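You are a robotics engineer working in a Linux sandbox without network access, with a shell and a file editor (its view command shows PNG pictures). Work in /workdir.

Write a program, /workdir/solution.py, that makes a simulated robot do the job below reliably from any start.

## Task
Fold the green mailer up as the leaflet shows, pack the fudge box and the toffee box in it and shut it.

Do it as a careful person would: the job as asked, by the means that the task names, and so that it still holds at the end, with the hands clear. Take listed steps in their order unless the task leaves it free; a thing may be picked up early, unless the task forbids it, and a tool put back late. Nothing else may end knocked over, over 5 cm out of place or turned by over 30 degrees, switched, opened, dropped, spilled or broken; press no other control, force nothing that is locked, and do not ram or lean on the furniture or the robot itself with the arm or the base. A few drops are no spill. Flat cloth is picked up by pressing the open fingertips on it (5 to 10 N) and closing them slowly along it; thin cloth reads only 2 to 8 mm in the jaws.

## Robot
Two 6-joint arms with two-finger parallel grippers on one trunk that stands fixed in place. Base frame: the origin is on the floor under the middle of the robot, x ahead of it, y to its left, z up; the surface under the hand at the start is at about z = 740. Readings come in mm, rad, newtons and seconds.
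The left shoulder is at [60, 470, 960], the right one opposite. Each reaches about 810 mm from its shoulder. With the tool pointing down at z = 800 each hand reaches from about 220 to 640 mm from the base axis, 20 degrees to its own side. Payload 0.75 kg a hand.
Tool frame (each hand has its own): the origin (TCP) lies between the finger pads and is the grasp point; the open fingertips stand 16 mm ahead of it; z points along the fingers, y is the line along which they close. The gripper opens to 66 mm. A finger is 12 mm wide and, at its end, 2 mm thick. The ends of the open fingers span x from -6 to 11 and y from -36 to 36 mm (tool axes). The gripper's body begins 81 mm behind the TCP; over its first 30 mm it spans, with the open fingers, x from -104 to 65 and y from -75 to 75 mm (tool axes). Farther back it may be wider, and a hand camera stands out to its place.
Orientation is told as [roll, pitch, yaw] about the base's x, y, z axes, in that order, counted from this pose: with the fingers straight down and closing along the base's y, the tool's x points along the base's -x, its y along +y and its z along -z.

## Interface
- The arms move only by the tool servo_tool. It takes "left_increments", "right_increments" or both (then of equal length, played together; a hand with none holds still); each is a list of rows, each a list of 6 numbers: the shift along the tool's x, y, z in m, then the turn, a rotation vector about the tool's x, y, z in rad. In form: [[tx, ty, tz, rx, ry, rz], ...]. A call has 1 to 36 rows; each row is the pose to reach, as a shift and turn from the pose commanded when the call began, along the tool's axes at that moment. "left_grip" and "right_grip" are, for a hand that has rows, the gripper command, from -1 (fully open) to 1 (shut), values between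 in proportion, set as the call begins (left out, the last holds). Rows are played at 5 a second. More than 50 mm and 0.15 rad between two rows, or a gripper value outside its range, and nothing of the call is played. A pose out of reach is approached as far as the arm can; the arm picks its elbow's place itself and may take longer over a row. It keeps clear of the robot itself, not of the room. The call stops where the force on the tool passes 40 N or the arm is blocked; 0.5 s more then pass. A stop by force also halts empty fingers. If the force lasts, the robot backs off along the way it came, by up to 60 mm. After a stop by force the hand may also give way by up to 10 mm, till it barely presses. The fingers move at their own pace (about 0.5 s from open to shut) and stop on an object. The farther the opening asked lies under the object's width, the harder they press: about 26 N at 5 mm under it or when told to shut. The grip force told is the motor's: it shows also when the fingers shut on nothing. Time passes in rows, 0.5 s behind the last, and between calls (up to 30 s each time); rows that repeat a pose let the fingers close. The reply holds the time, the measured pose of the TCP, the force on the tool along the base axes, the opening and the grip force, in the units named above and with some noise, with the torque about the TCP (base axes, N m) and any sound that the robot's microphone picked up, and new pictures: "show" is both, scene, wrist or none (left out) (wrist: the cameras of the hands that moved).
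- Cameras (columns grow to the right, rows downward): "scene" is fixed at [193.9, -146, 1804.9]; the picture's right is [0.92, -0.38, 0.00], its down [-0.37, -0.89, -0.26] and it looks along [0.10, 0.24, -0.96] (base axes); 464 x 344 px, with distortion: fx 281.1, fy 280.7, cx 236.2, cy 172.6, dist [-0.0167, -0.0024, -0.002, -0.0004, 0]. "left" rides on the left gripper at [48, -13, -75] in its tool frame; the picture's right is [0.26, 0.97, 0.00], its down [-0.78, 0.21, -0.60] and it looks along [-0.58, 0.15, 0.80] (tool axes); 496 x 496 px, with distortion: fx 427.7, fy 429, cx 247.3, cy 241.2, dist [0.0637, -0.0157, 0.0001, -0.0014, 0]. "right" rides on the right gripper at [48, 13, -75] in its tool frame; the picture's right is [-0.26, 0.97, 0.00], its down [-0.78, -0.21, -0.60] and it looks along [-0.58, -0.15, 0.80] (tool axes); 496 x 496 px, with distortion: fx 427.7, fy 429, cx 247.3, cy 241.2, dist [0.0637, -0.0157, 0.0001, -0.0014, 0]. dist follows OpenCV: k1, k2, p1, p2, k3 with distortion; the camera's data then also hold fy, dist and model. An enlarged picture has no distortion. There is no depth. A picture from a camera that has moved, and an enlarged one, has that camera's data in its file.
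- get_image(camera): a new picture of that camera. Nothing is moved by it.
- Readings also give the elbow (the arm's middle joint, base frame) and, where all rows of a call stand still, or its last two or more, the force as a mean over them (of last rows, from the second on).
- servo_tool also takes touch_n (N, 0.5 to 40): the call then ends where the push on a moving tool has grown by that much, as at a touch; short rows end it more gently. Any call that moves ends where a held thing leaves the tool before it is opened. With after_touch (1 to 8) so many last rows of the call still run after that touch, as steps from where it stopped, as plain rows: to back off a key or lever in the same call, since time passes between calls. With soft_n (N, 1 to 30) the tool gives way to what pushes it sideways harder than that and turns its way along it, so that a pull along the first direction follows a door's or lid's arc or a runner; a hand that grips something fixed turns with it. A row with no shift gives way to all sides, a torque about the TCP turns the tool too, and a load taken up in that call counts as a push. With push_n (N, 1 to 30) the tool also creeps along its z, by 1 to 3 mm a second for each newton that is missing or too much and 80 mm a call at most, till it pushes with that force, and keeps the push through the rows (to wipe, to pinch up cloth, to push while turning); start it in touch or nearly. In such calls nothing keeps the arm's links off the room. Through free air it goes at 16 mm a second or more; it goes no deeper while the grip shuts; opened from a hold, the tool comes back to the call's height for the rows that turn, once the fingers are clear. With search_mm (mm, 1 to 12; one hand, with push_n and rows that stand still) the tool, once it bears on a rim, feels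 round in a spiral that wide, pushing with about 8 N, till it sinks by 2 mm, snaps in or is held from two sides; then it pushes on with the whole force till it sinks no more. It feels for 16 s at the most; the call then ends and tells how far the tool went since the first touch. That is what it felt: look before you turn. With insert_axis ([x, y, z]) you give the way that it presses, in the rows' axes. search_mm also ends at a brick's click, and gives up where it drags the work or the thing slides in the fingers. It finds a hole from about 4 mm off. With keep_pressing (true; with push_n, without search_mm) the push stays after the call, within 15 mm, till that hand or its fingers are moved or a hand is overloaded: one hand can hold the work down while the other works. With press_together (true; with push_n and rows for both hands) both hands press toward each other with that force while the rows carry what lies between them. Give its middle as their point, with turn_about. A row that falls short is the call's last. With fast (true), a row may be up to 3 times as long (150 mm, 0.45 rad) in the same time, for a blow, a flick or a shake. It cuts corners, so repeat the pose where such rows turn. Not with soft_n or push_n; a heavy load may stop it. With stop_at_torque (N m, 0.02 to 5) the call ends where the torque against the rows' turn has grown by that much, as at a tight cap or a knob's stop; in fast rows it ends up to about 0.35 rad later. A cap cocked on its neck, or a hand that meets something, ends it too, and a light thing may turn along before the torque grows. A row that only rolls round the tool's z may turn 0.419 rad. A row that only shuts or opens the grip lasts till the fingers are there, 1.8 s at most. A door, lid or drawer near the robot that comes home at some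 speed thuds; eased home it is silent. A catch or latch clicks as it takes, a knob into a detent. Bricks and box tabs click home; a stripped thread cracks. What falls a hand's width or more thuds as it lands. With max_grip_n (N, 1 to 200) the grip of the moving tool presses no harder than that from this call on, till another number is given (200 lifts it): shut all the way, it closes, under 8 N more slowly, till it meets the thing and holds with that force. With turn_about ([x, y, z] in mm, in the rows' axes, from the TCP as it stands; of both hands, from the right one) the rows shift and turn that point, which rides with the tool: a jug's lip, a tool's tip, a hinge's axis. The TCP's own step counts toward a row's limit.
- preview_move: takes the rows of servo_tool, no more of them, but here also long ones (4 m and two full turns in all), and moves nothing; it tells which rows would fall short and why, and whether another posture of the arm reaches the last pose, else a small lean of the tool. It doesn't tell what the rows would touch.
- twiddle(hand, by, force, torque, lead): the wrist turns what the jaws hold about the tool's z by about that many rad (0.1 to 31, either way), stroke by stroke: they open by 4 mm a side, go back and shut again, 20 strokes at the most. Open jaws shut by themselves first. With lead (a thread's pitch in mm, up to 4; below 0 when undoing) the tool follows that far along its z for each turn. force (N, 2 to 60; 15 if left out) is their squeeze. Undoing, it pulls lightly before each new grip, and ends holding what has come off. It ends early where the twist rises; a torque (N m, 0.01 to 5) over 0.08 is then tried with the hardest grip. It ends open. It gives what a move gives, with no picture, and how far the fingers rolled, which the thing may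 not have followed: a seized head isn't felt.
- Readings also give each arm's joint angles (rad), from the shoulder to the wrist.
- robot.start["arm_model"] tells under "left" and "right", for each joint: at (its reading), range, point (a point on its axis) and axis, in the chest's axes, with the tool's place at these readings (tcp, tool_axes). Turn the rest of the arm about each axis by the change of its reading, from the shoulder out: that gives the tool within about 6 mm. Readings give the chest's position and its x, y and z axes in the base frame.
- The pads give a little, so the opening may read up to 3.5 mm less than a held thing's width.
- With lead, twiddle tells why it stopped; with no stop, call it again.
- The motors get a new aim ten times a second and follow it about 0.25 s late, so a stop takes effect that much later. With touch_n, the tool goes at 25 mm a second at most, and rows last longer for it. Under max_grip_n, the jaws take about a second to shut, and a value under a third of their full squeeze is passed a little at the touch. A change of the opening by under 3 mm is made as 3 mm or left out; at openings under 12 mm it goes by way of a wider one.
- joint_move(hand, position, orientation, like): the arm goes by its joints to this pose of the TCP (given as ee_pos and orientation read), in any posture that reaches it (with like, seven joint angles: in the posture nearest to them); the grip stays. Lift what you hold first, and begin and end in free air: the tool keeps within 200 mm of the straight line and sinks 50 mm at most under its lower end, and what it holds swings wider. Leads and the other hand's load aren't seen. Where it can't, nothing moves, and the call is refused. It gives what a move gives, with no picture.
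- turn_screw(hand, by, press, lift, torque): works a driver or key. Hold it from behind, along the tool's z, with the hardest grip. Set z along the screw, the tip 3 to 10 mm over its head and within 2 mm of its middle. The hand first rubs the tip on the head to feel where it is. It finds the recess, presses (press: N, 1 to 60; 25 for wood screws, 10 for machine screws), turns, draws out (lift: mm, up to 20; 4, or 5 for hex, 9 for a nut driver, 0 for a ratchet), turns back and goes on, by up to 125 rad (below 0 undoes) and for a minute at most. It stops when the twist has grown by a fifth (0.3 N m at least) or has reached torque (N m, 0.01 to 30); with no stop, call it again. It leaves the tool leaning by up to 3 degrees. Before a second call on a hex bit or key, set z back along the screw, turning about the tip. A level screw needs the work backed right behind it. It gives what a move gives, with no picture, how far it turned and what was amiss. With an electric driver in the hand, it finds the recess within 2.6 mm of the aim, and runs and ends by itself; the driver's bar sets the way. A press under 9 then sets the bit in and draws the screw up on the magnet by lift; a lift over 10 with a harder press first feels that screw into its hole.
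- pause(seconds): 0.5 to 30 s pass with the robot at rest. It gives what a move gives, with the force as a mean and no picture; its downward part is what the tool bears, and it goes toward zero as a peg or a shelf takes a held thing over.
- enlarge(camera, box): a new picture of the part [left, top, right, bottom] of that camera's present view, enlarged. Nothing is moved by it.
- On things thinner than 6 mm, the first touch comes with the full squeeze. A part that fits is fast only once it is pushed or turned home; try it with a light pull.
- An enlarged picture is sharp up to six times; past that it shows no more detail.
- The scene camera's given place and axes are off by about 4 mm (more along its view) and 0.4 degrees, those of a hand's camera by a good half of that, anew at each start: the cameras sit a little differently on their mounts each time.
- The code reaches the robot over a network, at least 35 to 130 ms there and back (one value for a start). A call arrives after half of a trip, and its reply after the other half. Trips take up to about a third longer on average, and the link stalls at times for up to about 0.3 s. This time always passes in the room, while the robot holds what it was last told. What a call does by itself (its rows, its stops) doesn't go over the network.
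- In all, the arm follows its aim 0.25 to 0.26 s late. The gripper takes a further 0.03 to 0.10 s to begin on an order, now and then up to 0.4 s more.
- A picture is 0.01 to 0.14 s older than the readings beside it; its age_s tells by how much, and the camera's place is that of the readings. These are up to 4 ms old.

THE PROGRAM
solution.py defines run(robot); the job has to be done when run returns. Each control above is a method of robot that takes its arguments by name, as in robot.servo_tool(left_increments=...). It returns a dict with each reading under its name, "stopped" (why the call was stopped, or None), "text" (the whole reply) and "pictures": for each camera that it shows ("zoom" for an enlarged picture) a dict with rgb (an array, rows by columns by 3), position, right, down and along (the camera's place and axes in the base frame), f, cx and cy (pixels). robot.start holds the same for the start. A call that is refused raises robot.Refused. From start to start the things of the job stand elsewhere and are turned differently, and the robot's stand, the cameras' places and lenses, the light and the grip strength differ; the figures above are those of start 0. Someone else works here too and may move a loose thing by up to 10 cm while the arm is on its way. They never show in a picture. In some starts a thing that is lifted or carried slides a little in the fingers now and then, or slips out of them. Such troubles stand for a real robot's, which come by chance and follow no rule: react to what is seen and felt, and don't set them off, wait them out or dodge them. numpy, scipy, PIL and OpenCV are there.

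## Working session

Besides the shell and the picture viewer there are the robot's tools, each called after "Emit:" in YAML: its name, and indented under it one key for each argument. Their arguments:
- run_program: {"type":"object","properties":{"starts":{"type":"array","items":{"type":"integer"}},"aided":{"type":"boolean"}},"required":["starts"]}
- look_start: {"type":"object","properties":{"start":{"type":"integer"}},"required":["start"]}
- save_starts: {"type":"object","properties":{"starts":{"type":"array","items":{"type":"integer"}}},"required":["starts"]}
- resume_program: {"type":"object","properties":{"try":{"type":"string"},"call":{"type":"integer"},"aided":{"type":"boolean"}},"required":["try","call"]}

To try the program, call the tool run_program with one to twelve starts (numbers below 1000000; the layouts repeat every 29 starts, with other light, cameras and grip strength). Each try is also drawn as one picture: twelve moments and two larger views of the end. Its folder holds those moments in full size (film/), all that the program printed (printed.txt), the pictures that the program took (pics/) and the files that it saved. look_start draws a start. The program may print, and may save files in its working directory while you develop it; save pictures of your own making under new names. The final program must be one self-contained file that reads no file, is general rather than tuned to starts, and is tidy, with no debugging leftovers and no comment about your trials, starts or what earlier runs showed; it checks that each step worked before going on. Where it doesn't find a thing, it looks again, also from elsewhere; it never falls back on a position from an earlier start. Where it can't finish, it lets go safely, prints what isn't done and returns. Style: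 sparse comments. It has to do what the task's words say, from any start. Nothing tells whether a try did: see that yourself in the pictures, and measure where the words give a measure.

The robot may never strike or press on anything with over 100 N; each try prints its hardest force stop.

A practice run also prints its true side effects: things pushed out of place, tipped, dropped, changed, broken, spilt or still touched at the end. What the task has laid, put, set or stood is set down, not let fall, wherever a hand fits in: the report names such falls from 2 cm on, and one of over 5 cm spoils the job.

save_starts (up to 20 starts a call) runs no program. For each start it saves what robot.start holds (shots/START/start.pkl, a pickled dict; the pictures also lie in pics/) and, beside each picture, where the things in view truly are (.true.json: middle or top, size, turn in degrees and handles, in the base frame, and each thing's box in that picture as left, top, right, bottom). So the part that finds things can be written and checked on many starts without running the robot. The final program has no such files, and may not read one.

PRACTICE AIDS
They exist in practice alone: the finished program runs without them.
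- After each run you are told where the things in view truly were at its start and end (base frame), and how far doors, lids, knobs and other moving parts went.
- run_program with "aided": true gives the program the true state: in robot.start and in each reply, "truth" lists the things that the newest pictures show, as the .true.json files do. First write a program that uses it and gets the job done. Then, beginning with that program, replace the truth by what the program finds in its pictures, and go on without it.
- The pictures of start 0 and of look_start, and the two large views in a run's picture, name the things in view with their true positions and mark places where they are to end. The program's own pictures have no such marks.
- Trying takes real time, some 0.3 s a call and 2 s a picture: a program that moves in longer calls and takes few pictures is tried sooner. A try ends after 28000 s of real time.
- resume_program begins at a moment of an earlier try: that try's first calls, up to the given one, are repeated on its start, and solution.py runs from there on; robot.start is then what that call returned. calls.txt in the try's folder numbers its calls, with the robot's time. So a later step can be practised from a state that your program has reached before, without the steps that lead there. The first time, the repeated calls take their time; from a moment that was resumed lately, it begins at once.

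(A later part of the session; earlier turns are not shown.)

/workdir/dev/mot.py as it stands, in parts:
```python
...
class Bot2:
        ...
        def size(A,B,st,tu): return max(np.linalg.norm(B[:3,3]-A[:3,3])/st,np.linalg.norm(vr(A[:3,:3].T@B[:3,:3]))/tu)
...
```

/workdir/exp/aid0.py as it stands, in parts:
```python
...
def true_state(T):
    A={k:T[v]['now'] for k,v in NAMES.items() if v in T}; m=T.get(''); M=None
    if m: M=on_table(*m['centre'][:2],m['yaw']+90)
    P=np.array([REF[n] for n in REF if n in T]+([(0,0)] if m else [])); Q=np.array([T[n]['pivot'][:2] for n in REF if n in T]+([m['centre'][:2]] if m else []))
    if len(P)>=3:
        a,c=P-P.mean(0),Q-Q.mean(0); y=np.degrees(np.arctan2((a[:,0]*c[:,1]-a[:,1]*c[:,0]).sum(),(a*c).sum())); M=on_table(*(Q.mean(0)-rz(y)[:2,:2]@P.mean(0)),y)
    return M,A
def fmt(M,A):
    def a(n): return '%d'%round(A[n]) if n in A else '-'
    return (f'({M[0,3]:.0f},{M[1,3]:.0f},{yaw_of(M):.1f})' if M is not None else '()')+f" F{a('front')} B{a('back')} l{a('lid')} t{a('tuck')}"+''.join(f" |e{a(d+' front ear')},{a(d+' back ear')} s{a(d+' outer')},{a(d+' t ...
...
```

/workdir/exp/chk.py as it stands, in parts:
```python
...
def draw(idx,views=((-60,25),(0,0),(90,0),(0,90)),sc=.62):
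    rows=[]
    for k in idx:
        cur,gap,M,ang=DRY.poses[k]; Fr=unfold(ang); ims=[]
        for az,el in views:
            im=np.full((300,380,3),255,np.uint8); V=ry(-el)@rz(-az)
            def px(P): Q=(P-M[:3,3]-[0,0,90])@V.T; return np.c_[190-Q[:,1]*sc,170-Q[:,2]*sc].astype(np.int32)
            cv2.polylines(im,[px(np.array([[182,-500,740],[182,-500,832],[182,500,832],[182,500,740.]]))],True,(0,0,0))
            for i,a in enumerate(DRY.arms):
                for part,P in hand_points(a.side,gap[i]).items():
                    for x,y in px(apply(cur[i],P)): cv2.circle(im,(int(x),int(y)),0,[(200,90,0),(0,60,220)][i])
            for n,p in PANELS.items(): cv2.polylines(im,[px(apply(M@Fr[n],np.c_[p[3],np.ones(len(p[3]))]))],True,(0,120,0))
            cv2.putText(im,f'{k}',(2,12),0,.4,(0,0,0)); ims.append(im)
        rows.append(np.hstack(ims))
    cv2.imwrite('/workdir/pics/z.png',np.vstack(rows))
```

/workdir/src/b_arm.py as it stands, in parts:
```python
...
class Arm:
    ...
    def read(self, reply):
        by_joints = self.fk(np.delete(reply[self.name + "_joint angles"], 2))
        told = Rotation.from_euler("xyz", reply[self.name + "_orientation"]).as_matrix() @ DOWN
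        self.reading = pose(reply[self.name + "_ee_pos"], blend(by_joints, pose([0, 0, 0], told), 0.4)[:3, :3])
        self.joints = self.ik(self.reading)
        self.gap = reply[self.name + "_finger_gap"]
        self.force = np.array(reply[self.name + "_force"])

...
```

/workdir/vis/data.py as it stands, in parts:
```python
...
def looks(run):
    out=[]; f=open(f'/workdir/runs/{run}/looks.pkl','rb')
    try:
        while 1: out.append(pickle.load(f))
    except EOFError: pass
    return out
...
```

```bash
cd /workdir && cat exp/stub.py exp/aid0.py exp/aid1.py mk2.sh lg3.sh vis/data.py exp/smoke.py exp/dry.py exp/sub.py
```

```text
exec_flat=1
HALF=[(327.3,0),(327.3,72),(325.8,79.7),(321.4,86.1),(315,90.5),(307.3,92),(265.1,92),(265.1,97.5),(257.9,97.5),(236.9,156.4),(192.5,156.4),(177.8,147),(163.6,136.4),(153,126.7),(144.5,116.6),(139.4,106.7),(137.4,97.5),(135,97.5),(135,105.3),(133,105.3),(130.6,142),(117.2,166.9),(73.2,166.9),(69.6,163.4),(69.6,105.3),(67.3,105.3),(67.8,112),(67.8,177.6),(63.7,177.6),(60.7,250.5),(-60.7,250.5),(-63.7,177.6),(-67.8,177.6),(-67.8,112),(-67.3,105.3),(-69.6,105.3),(-69.6,163.4),(-73.2,166.9),(-117.2,166.9),(-130.6,142),(-133,105.3),(-135.3,105.3),(-135.3,11),(-127.5,7.8),(-124.3,0)]
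def blank_sdf(k=2):
    m=np.zeros((700*k,700*k),np.uint8)
    def fill(P,c): cv2.fillPoly(m,[np.round(((np.array(P)+[250,350])[:,::-1]*k)*16).astype(np.int32)],c,shift=4)
    fill(HALF+[(u,-v) for u,v in HALF[::-1]],1)
    for a in (1,-1):
        for b in (1,-1): fill([(21.4*a,99.4*b),(48.4*a,99.4*b),(48.4*a,103.6*b),(21.4*a,103.6*b)],0)
    d=cv2.distanceTransform(1-m,cv2.DIST_L2,0)-cv2.distanceTransform(m,cv2.DIST_L2,0)
    return (d-0.5*np.sign(d)+0.5)/k
def rays(p,uv):
    uv=np.asarray(uv,float).reshape(-1,2)
    K=np.array([[p['f'],0,p['cx']],[0,p.get('fy',p['f']),p['cy']],[0,0,1]])
    xy=cv2.undistortPoints(uv[:,None],K,np.asarray(p.get('dist',np.zeros(5)),float))[:,0]
    return np.c_[xy,np.ones(len(xy))]
def camT(p):
    U,_,V=np.linalg.svd(np.stack([p['right'],p['down'],p['along']],1)); return pose(p['position'],U@V)
from scipy.ndimage import map_coordinates
from scipy.optimize import least_squares
SDF=blank_sdf()
def edge_rays(p,most=500):
    im=cv2.GaussianBlur(p['rgb'],(0,0),0.8).astype(float); s=im.sum(2)+20
    g=(im[...,1]-im[...,0])/s; G=(g>0.04).astype(np.uint8)
    wood=((im[...,0]-im[...,2])/s>0.05)&(g<0)
    e=(G>0)&(cv2.erode(G,np.ones((3,3)))==0)&(cv2.dilate(wood.astype(np.uint8),np.ones((5,5)))>0)
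    y,x=np.nonzero(e); k=max(1,len(x)//most)
    return rays(p,np.c_[x,y][::k]) if len(x) else []
def flat_res(C,r,sc):
    d=r@C[:3,:3].T; P=C[:3,3]+d*((2.2-C[2,3])/d[:,2])[:,None]
    f=map_coordinates(SDF,[(P[:,0]+250)*2,(P[:,1]+350)*2],order=1,mode='nearest')+0.3
    return np.sign(f)*np.sqrt(np.log1p((f/sc)**2))*sc

class Sight(Motion):
    def __init__(self,robot):
        super().__init__(robot); self.angles={n:0. for n in PANELS if n!='base'}; self.frame=on_table(290,0,0); self.scene=robot.start.get('pictures',{}).get('scene'); self.seen=False
    def zoom(self,P,margin=50):
        p=self.scene; q=apply(inv(camT(p)),P); xy=q[:,:2]/q[:,2:]*p['f']+[p['cx'],p['cy']]; m=margin*p['f']/q[:,2].mean()
        lo=np.maximum(xy.min(0)-m,0); hi=np.minimum(xy.max(0)+m,p['rgb'].shape[1::-1])
        return self.robot.enlarge(camera='scene',box=[int(x) for x in (*lo,*hi)])['pictures']['zoom']
    def look(self,expected={}):
        n0=TAP.n; self.angles.update(expected); pics={}
        if not self.seen:
            pics['scene']=self.robot.get_image(camera='scene')['pictures']['scene']; M,_=true_state(TAP.T); self.frame=M; self.seen=True
        Fr=unfold(self.angles); pics['zoom']=self.zoom(np.vstack([apply(self.frame@Fr[n],np.c_[p[3],np.zeros(len(p[3]))]) for n,p in PANELS.items()]))
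        for a in self.arms: pics[a.name]=self.robot.get_image(camera=a.name)['pictures'][a.name]
        M,A=true_state(record(self,'look',pics,n0,expected=dict(expected)))
        if M is not None: self.frame=M
        self.angles.update(A); log('  ',fmt(M,A))
    def find_box(self,name,arm=None):
        n0=TAP.n; pics={}
        if arm is None: pics['scene']=self.robot.get_image(camera='scene')['pictures']['scene']
        else: pics[arm.name]=self.robot.get_image(camera=arm.name)['pictures'][arm.name]
        x=TAP.T.get(name+' box')
        if x: pics['zoom']=self.zoom(np.array([x['centre']],float),130)
        record(self,'box',pics,n0,box=name); x=TAP.T[name+' box']; log('  ',name,x['centre'],x['yaw'],x.get('tilt'),'fresh' if x['n']>n0 else 'OLD',f1(apply(inv(self.frame),x['centre'])[:2]))
        return on_table(*x['centre'][:2],x['yaw'])
    def calibrate(self):
        self.look(); V=[]; M=self.frame; C=on_table(np.clip(M[0,3],285,310),np.clip(M[1,3],-50,50),0)
        for p,R in (([0,150,110],DOWN),([90,200,90],rz(50)@DOWN),([20,170,100],rx(-40)@DOWN),([120,140,120],rz(-60)@rx(-10)@DOWN),([-20,190,100],rz(15)@rx(-35)@ry(20)@DOWN),([160,130,130],ry(-15)@DOWN)):
            n0=TAP.n; self.move({a:[C@mirror(a,pose(p,R))] for a in self.arms},step=40,turn=8,rest=1,show='wrist',gap=OPEN); record(self,'cal',self.reply['pictures'],n0)
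            for i,a in enumerate(self.arms):
                pic=self.reply['pictures'][a.name]; V.append((i,a.joints,inv(a.reading)@camT(pic),edge_rays(pic,250)))
        self.look()
        if norm(M[:3,3]-self.frame[:3,3])>3: log('MOVED during calibration'); return self.calibrate()
        sig=np.r_[10,10,3,[1,1,1,2,2,4,2,2,2,.3,.3,.3]*2]
        def res(z,sc):
            I=inv(M@pose([z[0],z[1],0],rz(z[2]))); out=[z/sig*sc*.7]
            for i,q,X,e in V:
                y=z[3+12*i:15+12*i]
                if len(e): out.append(flat_res(I@self.arms[i].fk(q+np.radians(y[:6]))@X@pose(y[6:9],rot(np.radians(y[9:]))),e,sc))
            return np.concatenate(out)
        z=np.zeros(27)
        for sc in (15,6,2,1): o=least_squares(res,z,args=(sc,),max_nfev=25,x_scale=sig); z=o.x
        log('cal',f1(z[:3]),f1(z[3:9]),f1(z[15:21]),round(np.median(np.abs(o.fun)),2))
        for i,a in enumerate(self.arms):
            y=z[3+12*i:15+12*i]; q=a.ik(a.goal)-a.offsets; a.offsets=np.radians(y[:6]); a.mount=pose(y[6:9],rot(np.radians(y[9:]))); a.goal=a.fk(q+a.offsets)

import pickle, time
def f1(a): return np.round(np.asarray(a,float),1).tolist()
class Tap:
    def __init__(s,r): s._r=r; s.n=0; s.start=r.start; s.Refused=r.Refused; s.out=open('log.txt','w'); s.T={}; s.F=[0,0]
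    def __getattr__(s,k):
        f=getattr(s._r,k)
        def g(**a):
            r=f(**a); s.n+=1
            x=[l for l in r['text'].split('\n') if not l.startswith(('t:','left_','right_','chest','left joints','right joints','stops so far'))]
            if any(x) and k not in('get_image','enlarge'): log(f'>>',' / '.join(x)[:160])
            if r.get('pictures'):
                t=r.get('truth') or []; t=t['things'] if isinstance(t,dict) else t
                for y in t: y['n']=s.n; s.T[y['name'].replace('green mailer','').strip()]=y
            if 'left_force' in r: s.F=[max(a,norm(r[h+'_force'])) for a,h in zip(getattr(s,'F',[0,0]),('left','right'))]
            if k in('servo_tool','pause') and JOB: trace(s,k,a,r)
            return r
        return g
JOB=None; WATCH=()
def trace(s,k,a,r):
    import sys; f=sys._getframe(2); w=[]
    while f and f.f_code.co_name not in('run_','run'):
        if f.f_code.co_name not in('play','recover','move','go','swing','travel','<lambda>','<listcomp>'): w.append(f'{f.f_code.co_name}:{f.f_lineno-f.f_code.co_firstlineno}')
        f=f.f_back
    I=inv(JOB.frame); x=[]
    for arm in JOB.arms:
        if arm.name+'_increments' in a or arm in JOB.holding:
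            arm.read(r); x.append(f"{arm.name[0]} {np.round(apply(I@arm.pose,TIP)).astype(int).tolist()} F{np.round(arm.force).astype(int).tolist()} g{arm.gap:.1f}".replace(', ',','))
    t=''
    if getattr(JOB,'at',-1) in WATCH and not {'reach','stand_aside','lift_off'}&{y.split(':')[0] for y in w}:
        n0=s.n
        for c in ['scene']+[h for h in('left','right') if h+'_increments' in a]: s.get_image(camera=c)
        t=fmt(*true_state({n:y for n,y in s.T.items() if y['n']>n0}))
    with open('trace.txt','a') as o: print(f'#{s.n}',getattr(JOB,'at',''),'<'.join(w[:2]),*x,t,file=o)
def log(*a): print(f'#{TAP.n}',*a,file=TAP.out,flush=True)
def tap(r):
    global TAP; TAP=Tap(r); return TAP
NAMES={'front':'front wall','back':'back wall','lid':'lid','tuck':'tuck flap'}
REF={'front wall':(-66.5,0),'back wall':(66.5,0)}
for s_,n_ in ((1,'left'),(-1,'right')):
    REF[n_+' outer wall']=(0,108.3*s_)
    for k_,v_ in (('front ear',)*2,('back ear',)*2,('outer','outer wall'),('top','wall top'),('inner','inner wall'),('wing','lid wing')): NAMES[n_+' '+k_]=n_+' '+v_
def true_state(T):
    A={k:T[v]['now'] for k,v in NAMES.items() if v in T}; m=T.get(''); M=None
    if m: M=on_table(*m['centre'][:2],m['yaw']+90)
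    P=np.array([REF[n] for n in REF if n in T]+([(0,0)] if m else [])); Q=np.array([T[n]['pivot'][:2] for n in REF if n in T]+([m['centre'][:2]] if m else []))
    if len(P)>=3:
        a,c=P-P.mean(0),Q-Q.mean(0); y=np.degrees(np.arctan2((a[:,0]*c[:,1]-a[:,1]*c[:,0]).sum(),(a*c).sum())); M=on_table(*(Q.mean(0)-rz(y)[:2,:2]@P.mean(0)),y)
    return M,A
def fmt(M,A):
    def a(n): return '%d'%round(A[n]) if n in A else '-'
    return (f'({M[0,3]:.0f},{M[1,3]:.0f},{yaw_of(M):.1f})' if M is not None else '()')+f" F{a('front')} B{a('back')} l{a('lid')} t{a('tuck')}"+''.join(f" |e{a(d+' front ear')},{a(d+' back ear')} s{a(d+' outer')},{a(d+' top')},{a(d+' inner')} w{a(d+' wing')}" for d in ('left','right'))
def peek(tag,arm,*names,pt=None):
    n0=TAP.n; TAP.get_image(camera=arm.name); M,A=true_state({n:y for n,y in TAP.T.items() if y['n']>n0})
    if any(crease(n,arm.name) not in A for n in names): TAP.get_image(camera='scene'); M,A=true_state({n:y for n,y in TAP.T.items() if y['n']>n0})
    log(tag,f1(apply(mirror(arm,inv(JOB.frame)@arm.pose),TIP if pt is None else pt)),np.round(arm.force).astype(int).tolist(),*[A.get(crease(n,arm.name)) for n in names])
def begin(robot):
    global JOB
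    JOB=job=Packing(tap(robot)); job.at=0
    if STATE: resume(job)
    return job
def pack_pic(p): return dict({k:v for k,v in p.items() if k!='rgb'},png=cv2.imencode('.png',p['rgb'])[1])
def record(b,kind,pics,n0,**k):
    T={n:x for n,x in TAP.T.items() if x['n']>n0}
    arms={a.name:dict(joints=a.joints,reading=a.reading,offsets=a.offsets,mount=a.mount,gap=a.gap,holding=a in getattr(b,'holding',{})) for a in b.arms}
    with open('looks.pkl','ab') as f: pickle.dump(dict(n=TAP.n,kind=kind,step=getattr(b,'step_name',''),frame=b.frame,angles=dict(b.angles),pics={c:pack_pic(p) for c,p in pics.items()},arms=arms,truth=T,**k),f)
    return T
def mark(b,tag=''):
    st={k:v for k,v in b.__dict__.items() if k not in('robot','reply','left','right','arms','holding','tabs_home')}
    with open('states.pkl','ab') as f: pickle.dump(dict(n=TAP.n,st=st,arms=[a.__dict__ for a in b.arms],holding={a.name:T for a,T in b.holding.items()}),f)
    log('MARK',tag,'t',round(b.reply['t']),'Fmax',np.round(getattr(TAP,'F',[0,0])).tolist()); TAP.F=[0,0]
def resume(b):
    s=pickle.loads(STATE); b.__dict__.update(s['st']); TAP.n=s['n']
    for a,d in zip(b.arms,s['arms']): a.__dict__.update(d)
    b.holding={getattr(b,n):T for n,T in s['holding'].items()}
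STATE=None

def run(robot):
    try: run_(robot)
    except Exception:
        import traceback; log('CRASH',traceback.format_exc()); print('crash')
def run_(robot):
    global JOB
    JOB=job=Packing(tap(robot)); job.at=0
    if STATE: resume(job)
    steps=job.steps()
    for i in range(job.at,min(len(steps),LAST+1)):
        name,step=steps[i]; job.at=i; job.step_name=name; mark(job,f'{i} {name}')
        for attempt in range(TRIES):
            try: step(); break
            except Setback as why:
                log('SETBACK',name,'|',why,[(f1(apply(inv(job.frame)@a.pose,TIP)),np.round(a.force).tolist(),a.gap) for a in job.arms]); job.look()
                try: job.let_go()
                except Setback as why: log('LETGO',why)
                job.look()
        else: print('gave up at',name); return
    job.at=i+1; mark(job,'end'); job.look(); print('done')
LAST=99; TRIES=2
#!/bin/bash
# mk2.sh SIGHTFILE "python tail" [run call]
cd /workdir; cat src/a_*.py src/b_*.py src/c_*.py exp/aid0.py $1 src/e_*.py src/f_*.py src/g_*.py exp/aid1.py > solution.py; echo -e "$2" >> solution.py
if [ -n "$3" ]; then python3 - $3 $4 >> solution.py <<'P'
import sys,pickle,glob
f=open(glob.glob(f'runs/{sys.argv[1]}*/states.pkl')[0],'rb'); n=int(sys.argv[2]); best=None
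try:
    while 1:
        s=pickle.load(f)
        if s['n']==n: best=s
except EOFError: pass
assert best
print('STATE=',repr(pickle.dumps(best)))
P
fi
python3 -c "exec(open('solution.py').read())"
#!/bin/bash
# lg3.sh RUN [start] [from MARK index] [width]
for d in /workdir/runs/$1_start${2:-*}; do echo "== $d"; awk -v m="MARK ${3:-0} " 'index($0,m){p=1} p' $d/log.txt | cut -c1-${4:-170}; done
import pickle,glob,cv2,numpy as np
def looks(run):
    out=[]; f=open(f'/workdir/runs/{run}/looks.pkl','rb')
    try:
        while 1: out.append(pickle.load(f))
    except EOFError: pass
    return out
def pic(p): return dict({k:v for k,v in p.items() if k!='png'},rgb=cv2.imdecode(p['png'],1))
import sys,pickle,json,os
os.makedirs('/tmp/smoke',exist_ok=True); os.chdir('/tmp/smoke')
exec(compile(open('/workdir/solution.py').read(),'solution.py','exec'))
_B=BOXES; exec(open('/workdir/exp/chk.py').read()); BOXES=_B
S=sys.argv[1]; st=pickle.load(open(f'/workdir/shots/{S}/start.pkl','rb'))
TT={}
for c in('scene','left','right'): TT.update({t['name']:t for t in json.load(open(f'/workdir/shots/{S}/pics/000_{c}.true.json'))['things']})
class Fake(Dry):
    def reply(s):
        r=super().reply(); r['pictures']=dict(st['pictures'],zoom=st['pictures']['scene']); r['truth']=[dict(t) for t in TT.values()]; return r
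    def servo_tool(s,**k):
        for i,a in enumerate(s.arms):
            if a.name+'_increments' in k:
                r=np.array(k[a.name+'_increments'][-1]); s.cur[i]=s.cur[i]@pose(r[:3]*1000,rot(r[3:])); s.gap[i]=48 if k.get('max_grip_n')==12 or s.gap[i]==48 and k[a.name+'_grip']==1 else max(2,33*(1-k[a.name+'_grip']))
        return s.reply()
run(Fake(st))
import sys,glob,pickle,inspect,functools,json
for f in sorted(glob.glob('/workdir/src/[abc]_*.py')): exec(open(f).read())
from scipy.spatial import cKDTree
SW=BOXES; exec(open('/workdir/exp/chk.py').read()); BOXES=SW
hand_points=functools.lru_cache(None)(hand_points)
START=int(sys.argv[1]); lo,hi=int(sys.argv[2]),int(sys.argv[3])
TT={}
for c in('scene','left','right'): TT.update({t['name']:t for t in json.load(open(f'/workdir/shots/{START}/pics/000_{c}.true.json'))['things']})
class Sight(Motion):
    def __init__(s,r):
        super().__init__(r); s.angles={n:0. for n in PANELS if n!='base'}; m=TT['green mailer']; s.frame=on_table(*m['centre'][:2],m['yaw']+90)
        s.box={n:on_table(*TT[n+' box']['centre'][:2],TT[n+' box']['yaw']) for n in BOXES}
    def look(s,e={}): s.angles.update(e)
    def find_box(s,n,arm=None): return s.box[n]
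    def calibrate(s): pass
for f in sorted(glob.glob('/workdir/src/[efg]_*.py')): exec(compile(open(f).read(),f,'exec'))
Folding.take_up=lambda s,a,f,l:s.lift_edge(a,f,0,12) if sum(s.angle(a,n) for n in f.creases)<l else 0
_ls=Folding.lock_side
def _l2(s,a): _ls(s,a); s.tabs_home[a]=2
Folding.lock_side=_l2
Arm.lead=lambda s,q:np.zeros(6); Arm.bearing=lambda s,T,F:T; Packing.still_held=lambda *a:None
_park=Packing.park
def park(s,n):
    k=R.n; _park(s,n)
    if R.n>k: s.box[n]=on_table(PARKING_X,np.sign(s.box[n][1,3])*PARKING_Y,0)
Packing.park=park
def clear2(arm,T,gap,M,ang,other):
    out={}; Fr=unfold(ang)
    for part,P in hand_points(arm.side,round(gap)).items():
        W=apply(T,P); out[part,'table']=W[:,2].min()-TABLE
        out[part,'plate']=np.hypot(np.maximum(W[:,0]-182,0),np.maximum(W[:,2]-832,0)).min()
        low=W[W[:,2]<TABLE+30]
        if len(low) and 0<job.at<14: R.low=max(R.low,np.abs(low[:,1]).max())
        for n in PANELS:
            Q=apply(inv(M@Fr[n]),W); i=np.clip(np.round(Q[:,:2]+[400,450]).astype(int),0,899)
            out[part,n]=np.hypot(_SD[n][i[:,0],i[:,1]],np.maximum(np.abs(Q[:,2]-CARD/2)-CARD/2,0)).min()
        out[part,'hand']=other.query(W,distance_upper_bound=30)[0].min()
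    return out
class Dry2(Dry):
    low=0
    def servo_tool(s,**k):
        s.n+=1; base=list(s.cur); N=len(k.get('left_increments') or k['right_increments']); s.t+=N/5+.5; worst={}; notes=set()
        st=[f for f in inspect.stack(0)]; transit=any(f.function in('travel',) for f in st); where=[f'{f.function}:{f.lineno}' for f in st if 'f_fold' in f.filename or 'g_pack' in f.filename][0]
        for j in range(N):
            old=list(s.cur)
            for i,a in enumerate(s.arms):
                if a.name+'_increments' in k:
                    r=np.array(k[a.name+'_increments'][j]); s.cur[i]=base[i]@pose(r[:3]*1000,rot(r[3:])); s.gap[i]=max(1.8,33*(1-k[a.name+'_grip']))
            s.poses.append((list(s.cur),list(s.gap),job.frame,dict(job.angles)))
            if not lo<=job.at<=hi: continue
            for i,a in enumerate(s.arms):
                if a.name+'_increments' not in k: continue
                q=a.ik(s.cur[i]); o=s.arms[1-i]
                if norm(a.fk(q)[:3,3]-s.cur[i][:3,3])>.5 or q[2]<.4: notes.add(f'{a.name[0]} REACH')
                for jj,(l,h) in enumerate([(-3,3),(-1.8,1.22),(0,3.05),(-3,3),(.15,2.17),(-3.05,3.05)]):
                    if not l<q[jj]<h: notes.add(f'{a.name[0]} LIMIT q{jj}')
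                if np.abs(q-a.ik(old[i])).max()>.45: notes.add(f'{a.name[0]} JUMP')
                tree=cKDTree(apply(s.cur[1-i],np.vstack(list(hand_points(o.side,round(s.gap[1-i])).values()))))
                for key,d in clear2(a,s.cur[i],s.gap[i],job.frame,job.angles,tree).items():
                    key=(a.name[0],)+key; worst[key]=min(worst.get(key,99),d)
        x=[f'{h}.{p}~{n.replace("left ","L").replace("right ","R")}:{d:.0f}' for (h,p,n),d in worst.items() if d<10 and(p!='finger' or n in('hand','plate') or transit and d<6)]
        if x or notes: print(where,'T' if transit else '',len(s.poses),*sorted(notes),*x[:7])
        return s.reply()
    def pause(s,seconds): s.t+=seconds; return s.reply()
DRY=R=Dry2(pickle.load(open(f'/workdir/shots/{START}/start.pkl','rb'))); job=Packing(R)
for i,(name,step) in enumerate(job.steps()[:hi+1]):
    job.at=i
    if i>=lo: print('==',i,name,round(R.t),round(R.low))
    step()
print(R.t,R.n)
if len(sys.argv)>4: draw(eval(sys.argv[4]))
def sub(f,a,b):
    f='/workdir/'+f; s=open(f).read(); assert s.count(a)==1,(f,a,s.count(a)); open(f,'w').write(s.replace(a,b))
def between(f,a,b,new):
    f='/workdir/'+f; s=open(f).read(); i=s.index(a); j=s.index(b,i+1) if b else len(s); open(f,'w').write(s[:i]+new+s[j:])
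```

```bash
cd /workdir && ls runs | tail -30 && cat > vis/common.py <<'E'
import sys,glob,pickle,time
for f in sorted(glob.glob('/workdir/src/[abc]_*.py')): exec(open(f).read())
exec(open('/workdir/vis/data.py').read())
_s=open('/workdir/exp/aid0.py').read(); exec(_s[_s.index('NAMES='):_s.index('def peek')])
def f1(a): return np.round(np.asarray(a,float),1).tolist()
def sheet(ims,cols,name='/workdir/pics/z.png',size=None):
    if size: ims=[cv2.resize(i,None,fx=min(size[0]/i.shape[1],size[1]/i.shape[0]),fy=min(size[0]/i.shape[1],size[1]/i.shape[0]),interpolation=cv2.INTER_AREA) for i in ims]
    h=max(i.shape[0] for i in ims); w=max(i.shape[1] for i in ims); rows=-(-len(ims)//cols)
    S=np.zeros((rows*h,cols*w,3),np.uint8)
    for k,i in enumerate(ims): S[k//cols*h:k//cols*h+i.shape[0],k%cols*w:k%cols*w+i.shape[1]]=i
    cv2.imwrite(name,S[...,::-1])
E
python3 - <<'E'
exec(open('/workdir/vis/common.py').read())
L=looks('068_start0')
for i,r in enumerate(L):
    M,A=true_state(r['truth'])
    print(i,r['n'],r['kind'],r['step'][:14],list(r['pics']),r.get('expected'),fmt(M,A) if r['kind']=='look' else '')
E
```

```text
057_start16
058_start16
059_start16
060_start0
060_start15
060_start18
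060_start2
060_start21
060_start9
061_start0
061_start15
061_start18
061_start9
062_start9
063_start0
063_start15
063_start18
063_start9
064_start15
065_start15
066_start15
067_start0
067_start15
067_start18
067_start2
068_start0
068_start15
068_start18
068_start2
069_start15
0 4 look laying out the ['scene', 'zoom', 'left', 'right'] {} (302,195,5.8) F- B- l- t- |e0,0 s0,0,0 w0 |e0,0 s0,0,0 w0
1 5 cal laying out the ['right', 'left'] None 
2 6 cal laying out the ['right', 'left'] None 
3 7 cal laying out the ['right', 'left'] None 
4 8 cal laying out the ['right', 'left'] None 
5 9 cal laying out the ['right', 'left'] None 
6 10 cal laying out the ['right', 'left'] None 
7 13 look laying out the ['zoom', 'left', 'right'] {} (302,195,5.8) F0 B0 l0 t0 |e-,0 s0,-,- w0 |e-,0 s0,0,0 w0
8 15 box laying out the ['scene', 'zoom'] None 
9 17 box laying out the ['scene', 'zoom'] None 
10 20 box laying out the ['right', 'zoom'] None 
11 30 box laying out the ['scene', 'zoom'] None 
12 34 look laying out the ['zoom', 'left', 'right'] {} (302,195,5.8) F0 B0 l0 t- |e0,0 s0,0,0 w0 |e-,0 s0,-,- w0
13 39 look laying out the ['zoom', 'left', 'right'] {} (302,195,5.8) F0 B0 l0 t- |e0,0 s0,0,0 w0 |e0,0 s0,-,- w-
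14 56 look laying out the ['zoom', 'left', 'right'] {} (298,19,8.4) F- B0 l- t- |e0,0 s0,0,0 w0 |e0,0 s0,0,0 w-
15 61 look laying out the ['zoom', 'left', 'right'] {} (298,19,8.5) F- B- l- t- |e0,0 s0,0,0 w0 |e0,0 s0,0,0 w0
16 73 look laying out the ['zoom', 'left', 'right'] {} (299,1,2.7) F- B- l- t- |e0,0 s0,1,0 w0 |e0,0 s0,0,0 w0
17 78 look laying out the ['zoom', 'left', 'right'] {} (299,1,2.7) F- B- l- t- |e0,0 s0,1,0 w0 |e0,0 s0,0,0 w0
18 90 look laying out the ['zoom', 'left', 'right'] {} (297,1,1.6) F- B- l- t- |e0,0 s0,1,0 w0 |e0,0 s0,0,0 w0
19 95 look laying out the ['zoom', 'left', 'right'] {} (297,1,1.6) F- B- l- t- |e0,0 s0,1,0 w0 |e0,0 s0,0,0 w0
20 107 look laying out the ['zoom', 'left', 'right'] {} (296,2,1.1) F- B- l- t- |e0,0 s0,1,0 w0 |e0,0 s0,0,0 w0
21 110 look laying out the ['zoom', 'left', 'right'] {} (296,2,1.1) F- B- l- t- |e0,0 s0,1,0 w0 |e0,0 s0,0,0 w0
22 111 cal laying out the ['right', 'left'] None 
23 112 cal laying out the ['right', 'left'] None 
24 113 cal laying out the ['right', 'left'] None 
25 114 cal laying out the ['right', 'left'] None 
26 115 cal laying out the ['right', 'left'] None 
27 116 cal laying out the ['right', 'left'] None 
28 119 look laying out the ['zoom', 'left', 'right'] {} (296,2,1.0) F- B0 l0 t- |e-,0 s0,1,0 w0 |e-,0 s0,0,0 w0
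29 123 look the back wall ['zoom', 'left', 'right'] {} (296,2,1.0) F- B0 l0 t0 |e-,0 s0,1,0 w0 |e-,0 s0,0,- w0
30 141 look the back wall ['zoom', 'left', 'right'] {'left wing': 32} (295,3,-0.3) F- B0 l0 t0 |e-,0 s0,1,0 w28 |e-,0 s0,0,- w0
31 147 look the back wall ['zoom', 'left', 'right'] {} (296,3,-0.3) F0 B0 l0 t0 |e-,0 s0,-,- w28 |e0,0 s0,0,0 w-
32 161 look the back wall ['zoom', 'left', 'right'] {'back': 62, 'left wing': 0} (293,5,1.0) F1 B55 l9 t0 |e-,0 s0,-,- w1 |e0,0 s0,0,0 w-
33 165 look the back wall ['zoom', 'left', 'right'] {} (393,1,-1.0) F1 B54 l9 t0 |e-,0 s0,-,- w2 |e0,0 s0,0,0 w-
34 174 look the back wall ['zoom', 'left', 'right'] {'back': 92, 'lid': 3, 'left back ear': -4, 'right back ear': -4} (386,2,-4.5) F- B- l2 t0 |e-,-13 s1,1,0 w3 |e0,- s0,0,0 w0
35 178 look the back wall ['zoom', 'left', 'right'] {} (386,2,-4.3) F1 B94 l3 t0 |e-,-13 s1,1,0 w3 |e0,- s0,-,- w0
36 190 look the back wall ['zoom', 'left', 'right'] {} (373,2,-3.3) F- B84 l3 t0 |e-,-13 s1,1,0 w-1 |e-,-13 s-,0,0 w0
37 194 look the back wall ['zoom', 'left', 'right'] {} (391,1,-0.5) F- B79 l7 t0 |e-,-13 s0,1,0 w0 |e-,- s0,0,0 w0
38 198 look the back wall ['zoom', 'left', 'right'] {} (400,2,-1.0) F- B79 l7 t0 |e-,-13 s0,1,0 w0 |e-,- s0,0,0 w0
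39 203 look the back wall ['zoom', 'left', 'right'] {'back': 86} (399,3,-0.5) F- B- l5 t- |e-,-13 s0,1,0 w1 |e0,-13 s0,0,0 w0
40 208 look the front wall ['zoom', 'left', 'right'] {} (399,3,-0.5) F15 B80 l5 t0 |e1,- s0,-,- w- |e0,-13 s0,0,0 w0
41 218 look the front wall ['zoom', 'left', 'right'] {'front': 43} (399,2,-0.5) F44 B80 l5 t- |e1,- s0,1,- w- |e0,-13 s0,0,0 w0
42 224 look the front wall ['zoom', 'left', 'right'] {} (399,2,-0.5) F44 B80 l5 t0 |e1,- s0,-,- w- |e0,-13 s0,0,0 w0
43 235 look the front wall ['zoom', 'left', 'right'] {'front': 86, 'left front ear': -4, 'right front ear': -4} (401,3,-1.1) F86 B80 l5 t- |e-9,- s0,-,- w1 |e-9,-13 s0,0,0 w0
44 243 look the left back  ['zoom', 'left', 'right'] {} (401,2,-1.1) F86 B80 l5 t0 |e-9,- s-,1,0 w- |e-9,-13 s0,0,- w0
45 254 look the left back  ['zoom', 'left', 'right'] {'left back ear': 86, 'back': 74.9} (400,2,-1.0) F86 B77 l- t- |e-9,84 s0,1,0 w1 |e-9,-13 s0,0,- w-
46 265 look the left front ['zoom', 'left', 'right'] {'left front ear': 86} (399,3,-1.1) F85 B77 l5 t- |e87,84 s0,1,- w1 |e-9,-13 s0,0,- w-
47 273 look the right back ['zoom', 'left', 'right'] {} (399,3,-1.3) F85 B77 l5 t- |e87,84 s0,1,0 w1 |e-9,- s-,0,0 w-
48 284 look the right back ['zoom', 'left', 'right'] {'right back ear': 86, 'back': 72.4} (400,1,-1.1) F85 B77 l- t- |e87,84 s0,1,- w- |e-9,84 s0,0,0 w0
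49 295 look the right fron ['zoom', 'left', 'right'] {'right front ear': 86} (400,1,-1.0) F84 B77 l5 t- |e87,84 s0,1,- w- |e88,84 s0,0,- w0
50 305 look setting the ba ['zoom', 'left', 'right'] {'back': 86} (399,1,-1.3) F84 B89 l5 t- |e87,84 s0,1,- w- |e88,84 s0,0,- w0
51 313 look the right side ['zoom', 'left', 'right'] {} (400,0,-1.5) F84 B89 l5 t0 |e87,84 s0,1,- w1 |e-,- s-,0,0 w0
52 344 look the right side ['zoom', 'left', 'right'] {'right top': 9, 'right inner': 9} (401,1,-1.1) F84 B88 l5 t- |e87,84 s0,1,- w- |e88,- s0,17,5 w0
53 386 look the right side ['zoom', 'left', 'right'] {'right outer': 27, 'right top': 45, 'right inner': 15} (400,0,-1.3) F84 B87 l5 t- |e87,84 s0,1,- w- |e88,- s28,44,7 w0
54 440 look the right side ['zoom', 'left', 'right'] {'right outer': 90, 'right top': 85, 'right inner': 95} (400,-0,-1.3) F88 B88 l5 t- |e87,84 s0,1,- w1 |e-,- s90,82,97 w0
55 448 look leaning the li ['zoom', 'left', 'right'] {} (400,-0,-1.3) F88 B88 l5 t0 |e87,- s-,1,0 w1 |e-,- s90,82,97 w0
56 467 look leaning the li ['zoom', 'left', 'right'] {'back': 87, 'lid': -23} (399,-1,-1.2) F88 B87 l-24 t- |e87,84 s0,1,0 w1 |e-,- s90,82,97 w0
57 490 look the left side  ['zoom', 'left', 'right'] {'left top': 9, 'left inner': 9} (398,-3,-1.5) F88 B88 l-23 t- |e87,84 s0,17,2 w1 |e-,- s90,82,97 w0
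58 532 look the left side  ['zoom', 'left', 'right'] {'left outer': 27, 'left top': 45, 'left inner': 15} (397,-3,-1.8) F88 B88 l-23 t- |e87,84 s28,44,4 w1 |e-,- s90,82,97 w0
59 582 look the left side  ['zoom', 'left', 'right'] {'left outer': 90, 'left top': 85, 'left inner': 95} (397,-4,-1.7) F89 B89 l-23 t0 |e-,- s90,81,98 w1 |e-,- s90,82,97 w0
60 612 look the tuck flap ['zoom', 'left', 'right'] {'tuck': 77, 'lid': -23.0} (397,-4,-1.8) F89 B89 l-23 t77 |e-,- s90,81,98 w1 |e-,90 s90,82,97 w0
61 620 look the left wing ['zoom', 'left', 'right'] {} (397,-4,-1.8) F89 B89 l-23 t77 |e-,- s90,81,98 w1 |e-,90 s90,82,97 w0
62 655 look the left wing ['zoom', 'left', 'right'] {'left wing': 88, 'lid': -22.6} (396,-5,-1.8) F89 B89 l-24 t- |e-,- s90,81,98 w94 |e-,90 s90,82,97 w0
63 664 look the right wing ['zoom', 'left', 'right'] {} (396,-5,-1.8) F89 B89 l-23 t77 |e-,- s90,81,98 w94 |e-,90 s90,82,97 w0
64 699 look the right wing ['zoom', 'left', 'right'] {'right wing': 88, 'lid': -23.4} (396,-5,-1.6) F90 B90 l-23 t- |e-,90 s90,81,98 w94 |e-,- s90,82,97 w94
65 705 box packing the to ['scene', 'zoom'] None 
66 710 box packing the to ['right', 'zoom'] None 
67 734 look packing the to ['zoom', 'left', 'right'] {} (396,-5,-1.6) F90 B90 l-23 t77 |e-,- s90,81,98 w94 |e-,- s90,82,97 w94
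68 755 look packing the to ['zoom', 'left', 'right'] {} (396,-5,-1.7) F90 B90 l-23 t77 |e90,- s-,81,98 w94 |e-,- s90,82,97 w94
69 757 box packing the to ['right', 'zoom'] None 
70 760 box packing the fu ['scene', 'zoom'] None 
71 765 box packing the fu ['left', 'zoom'] None 
72 789 look packing the fu ['zoom', 'left', 'right'] {} (396,-5,-1.6) F90 B90 l- t- |e90,90 s90,81,98 w94 |e-,- s90,82,97 w94
73 810 look packing the fu ['zoom', 'left', 'right'] {} (394,-4,-1.3) F89 B90 l-22 t77 |e90,90 s90,81,98 w93 |e-,- s-,82,- w94
74 812 box packing the fu ['left', 'zoom'] None 
75 816 look shutting the l ['zoom', 'left', 'right'] {} (394,-4,-1.1) F89 B- l-22 t- |e90,- s90,81,98 w93 |e90,90 s90,82,97 w94
76 845 look shutting the l ['zoom', 'left', 'right'] {'lid': 35, 'tuck': 76.6} (394,-4,-0.9) F89 B91 l32 t77 |e-,- s-,81,98 w93 |e90,- s90,82,97 w94
77 894 look shutting the l ['zoom', 'left', 'right'] {'lid': 90, 'tuck': 90} (394,-4,-1.0) F89 B91 l91 t89 |e90,- s90,81,98 w93 |e90,- s90,82,97 w94
78 901 look shutting the l ['zoom', 'left', 'right'] {} (394,-4,-1.0) F89 B91 l91 t89 |e90,- s90,81,98 w93 |e90,- s90,82,97 w94
```

```bash
cd /workdir && python3 - <<'E'
exec(open('/workdir/vis/common.py').read())
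L=looks('068_start0')
ims=[]
for i in (30,34,41,45,52):
    for c in('zoom','left','right'): ims.append(pic(L[i]['pics'][c])['rgb'])
sheet(ims,3,size=(460,350))
ims=[]
for i in (53,56,62,76,77):
    for c in('zoom','left','right'): ims.append(pic(L[i]['pics'][c])['rgb'])
sheet(ims,3,'/workdir/pics/z2.png',size=(460,350))
E
```

```text
(no output)
```

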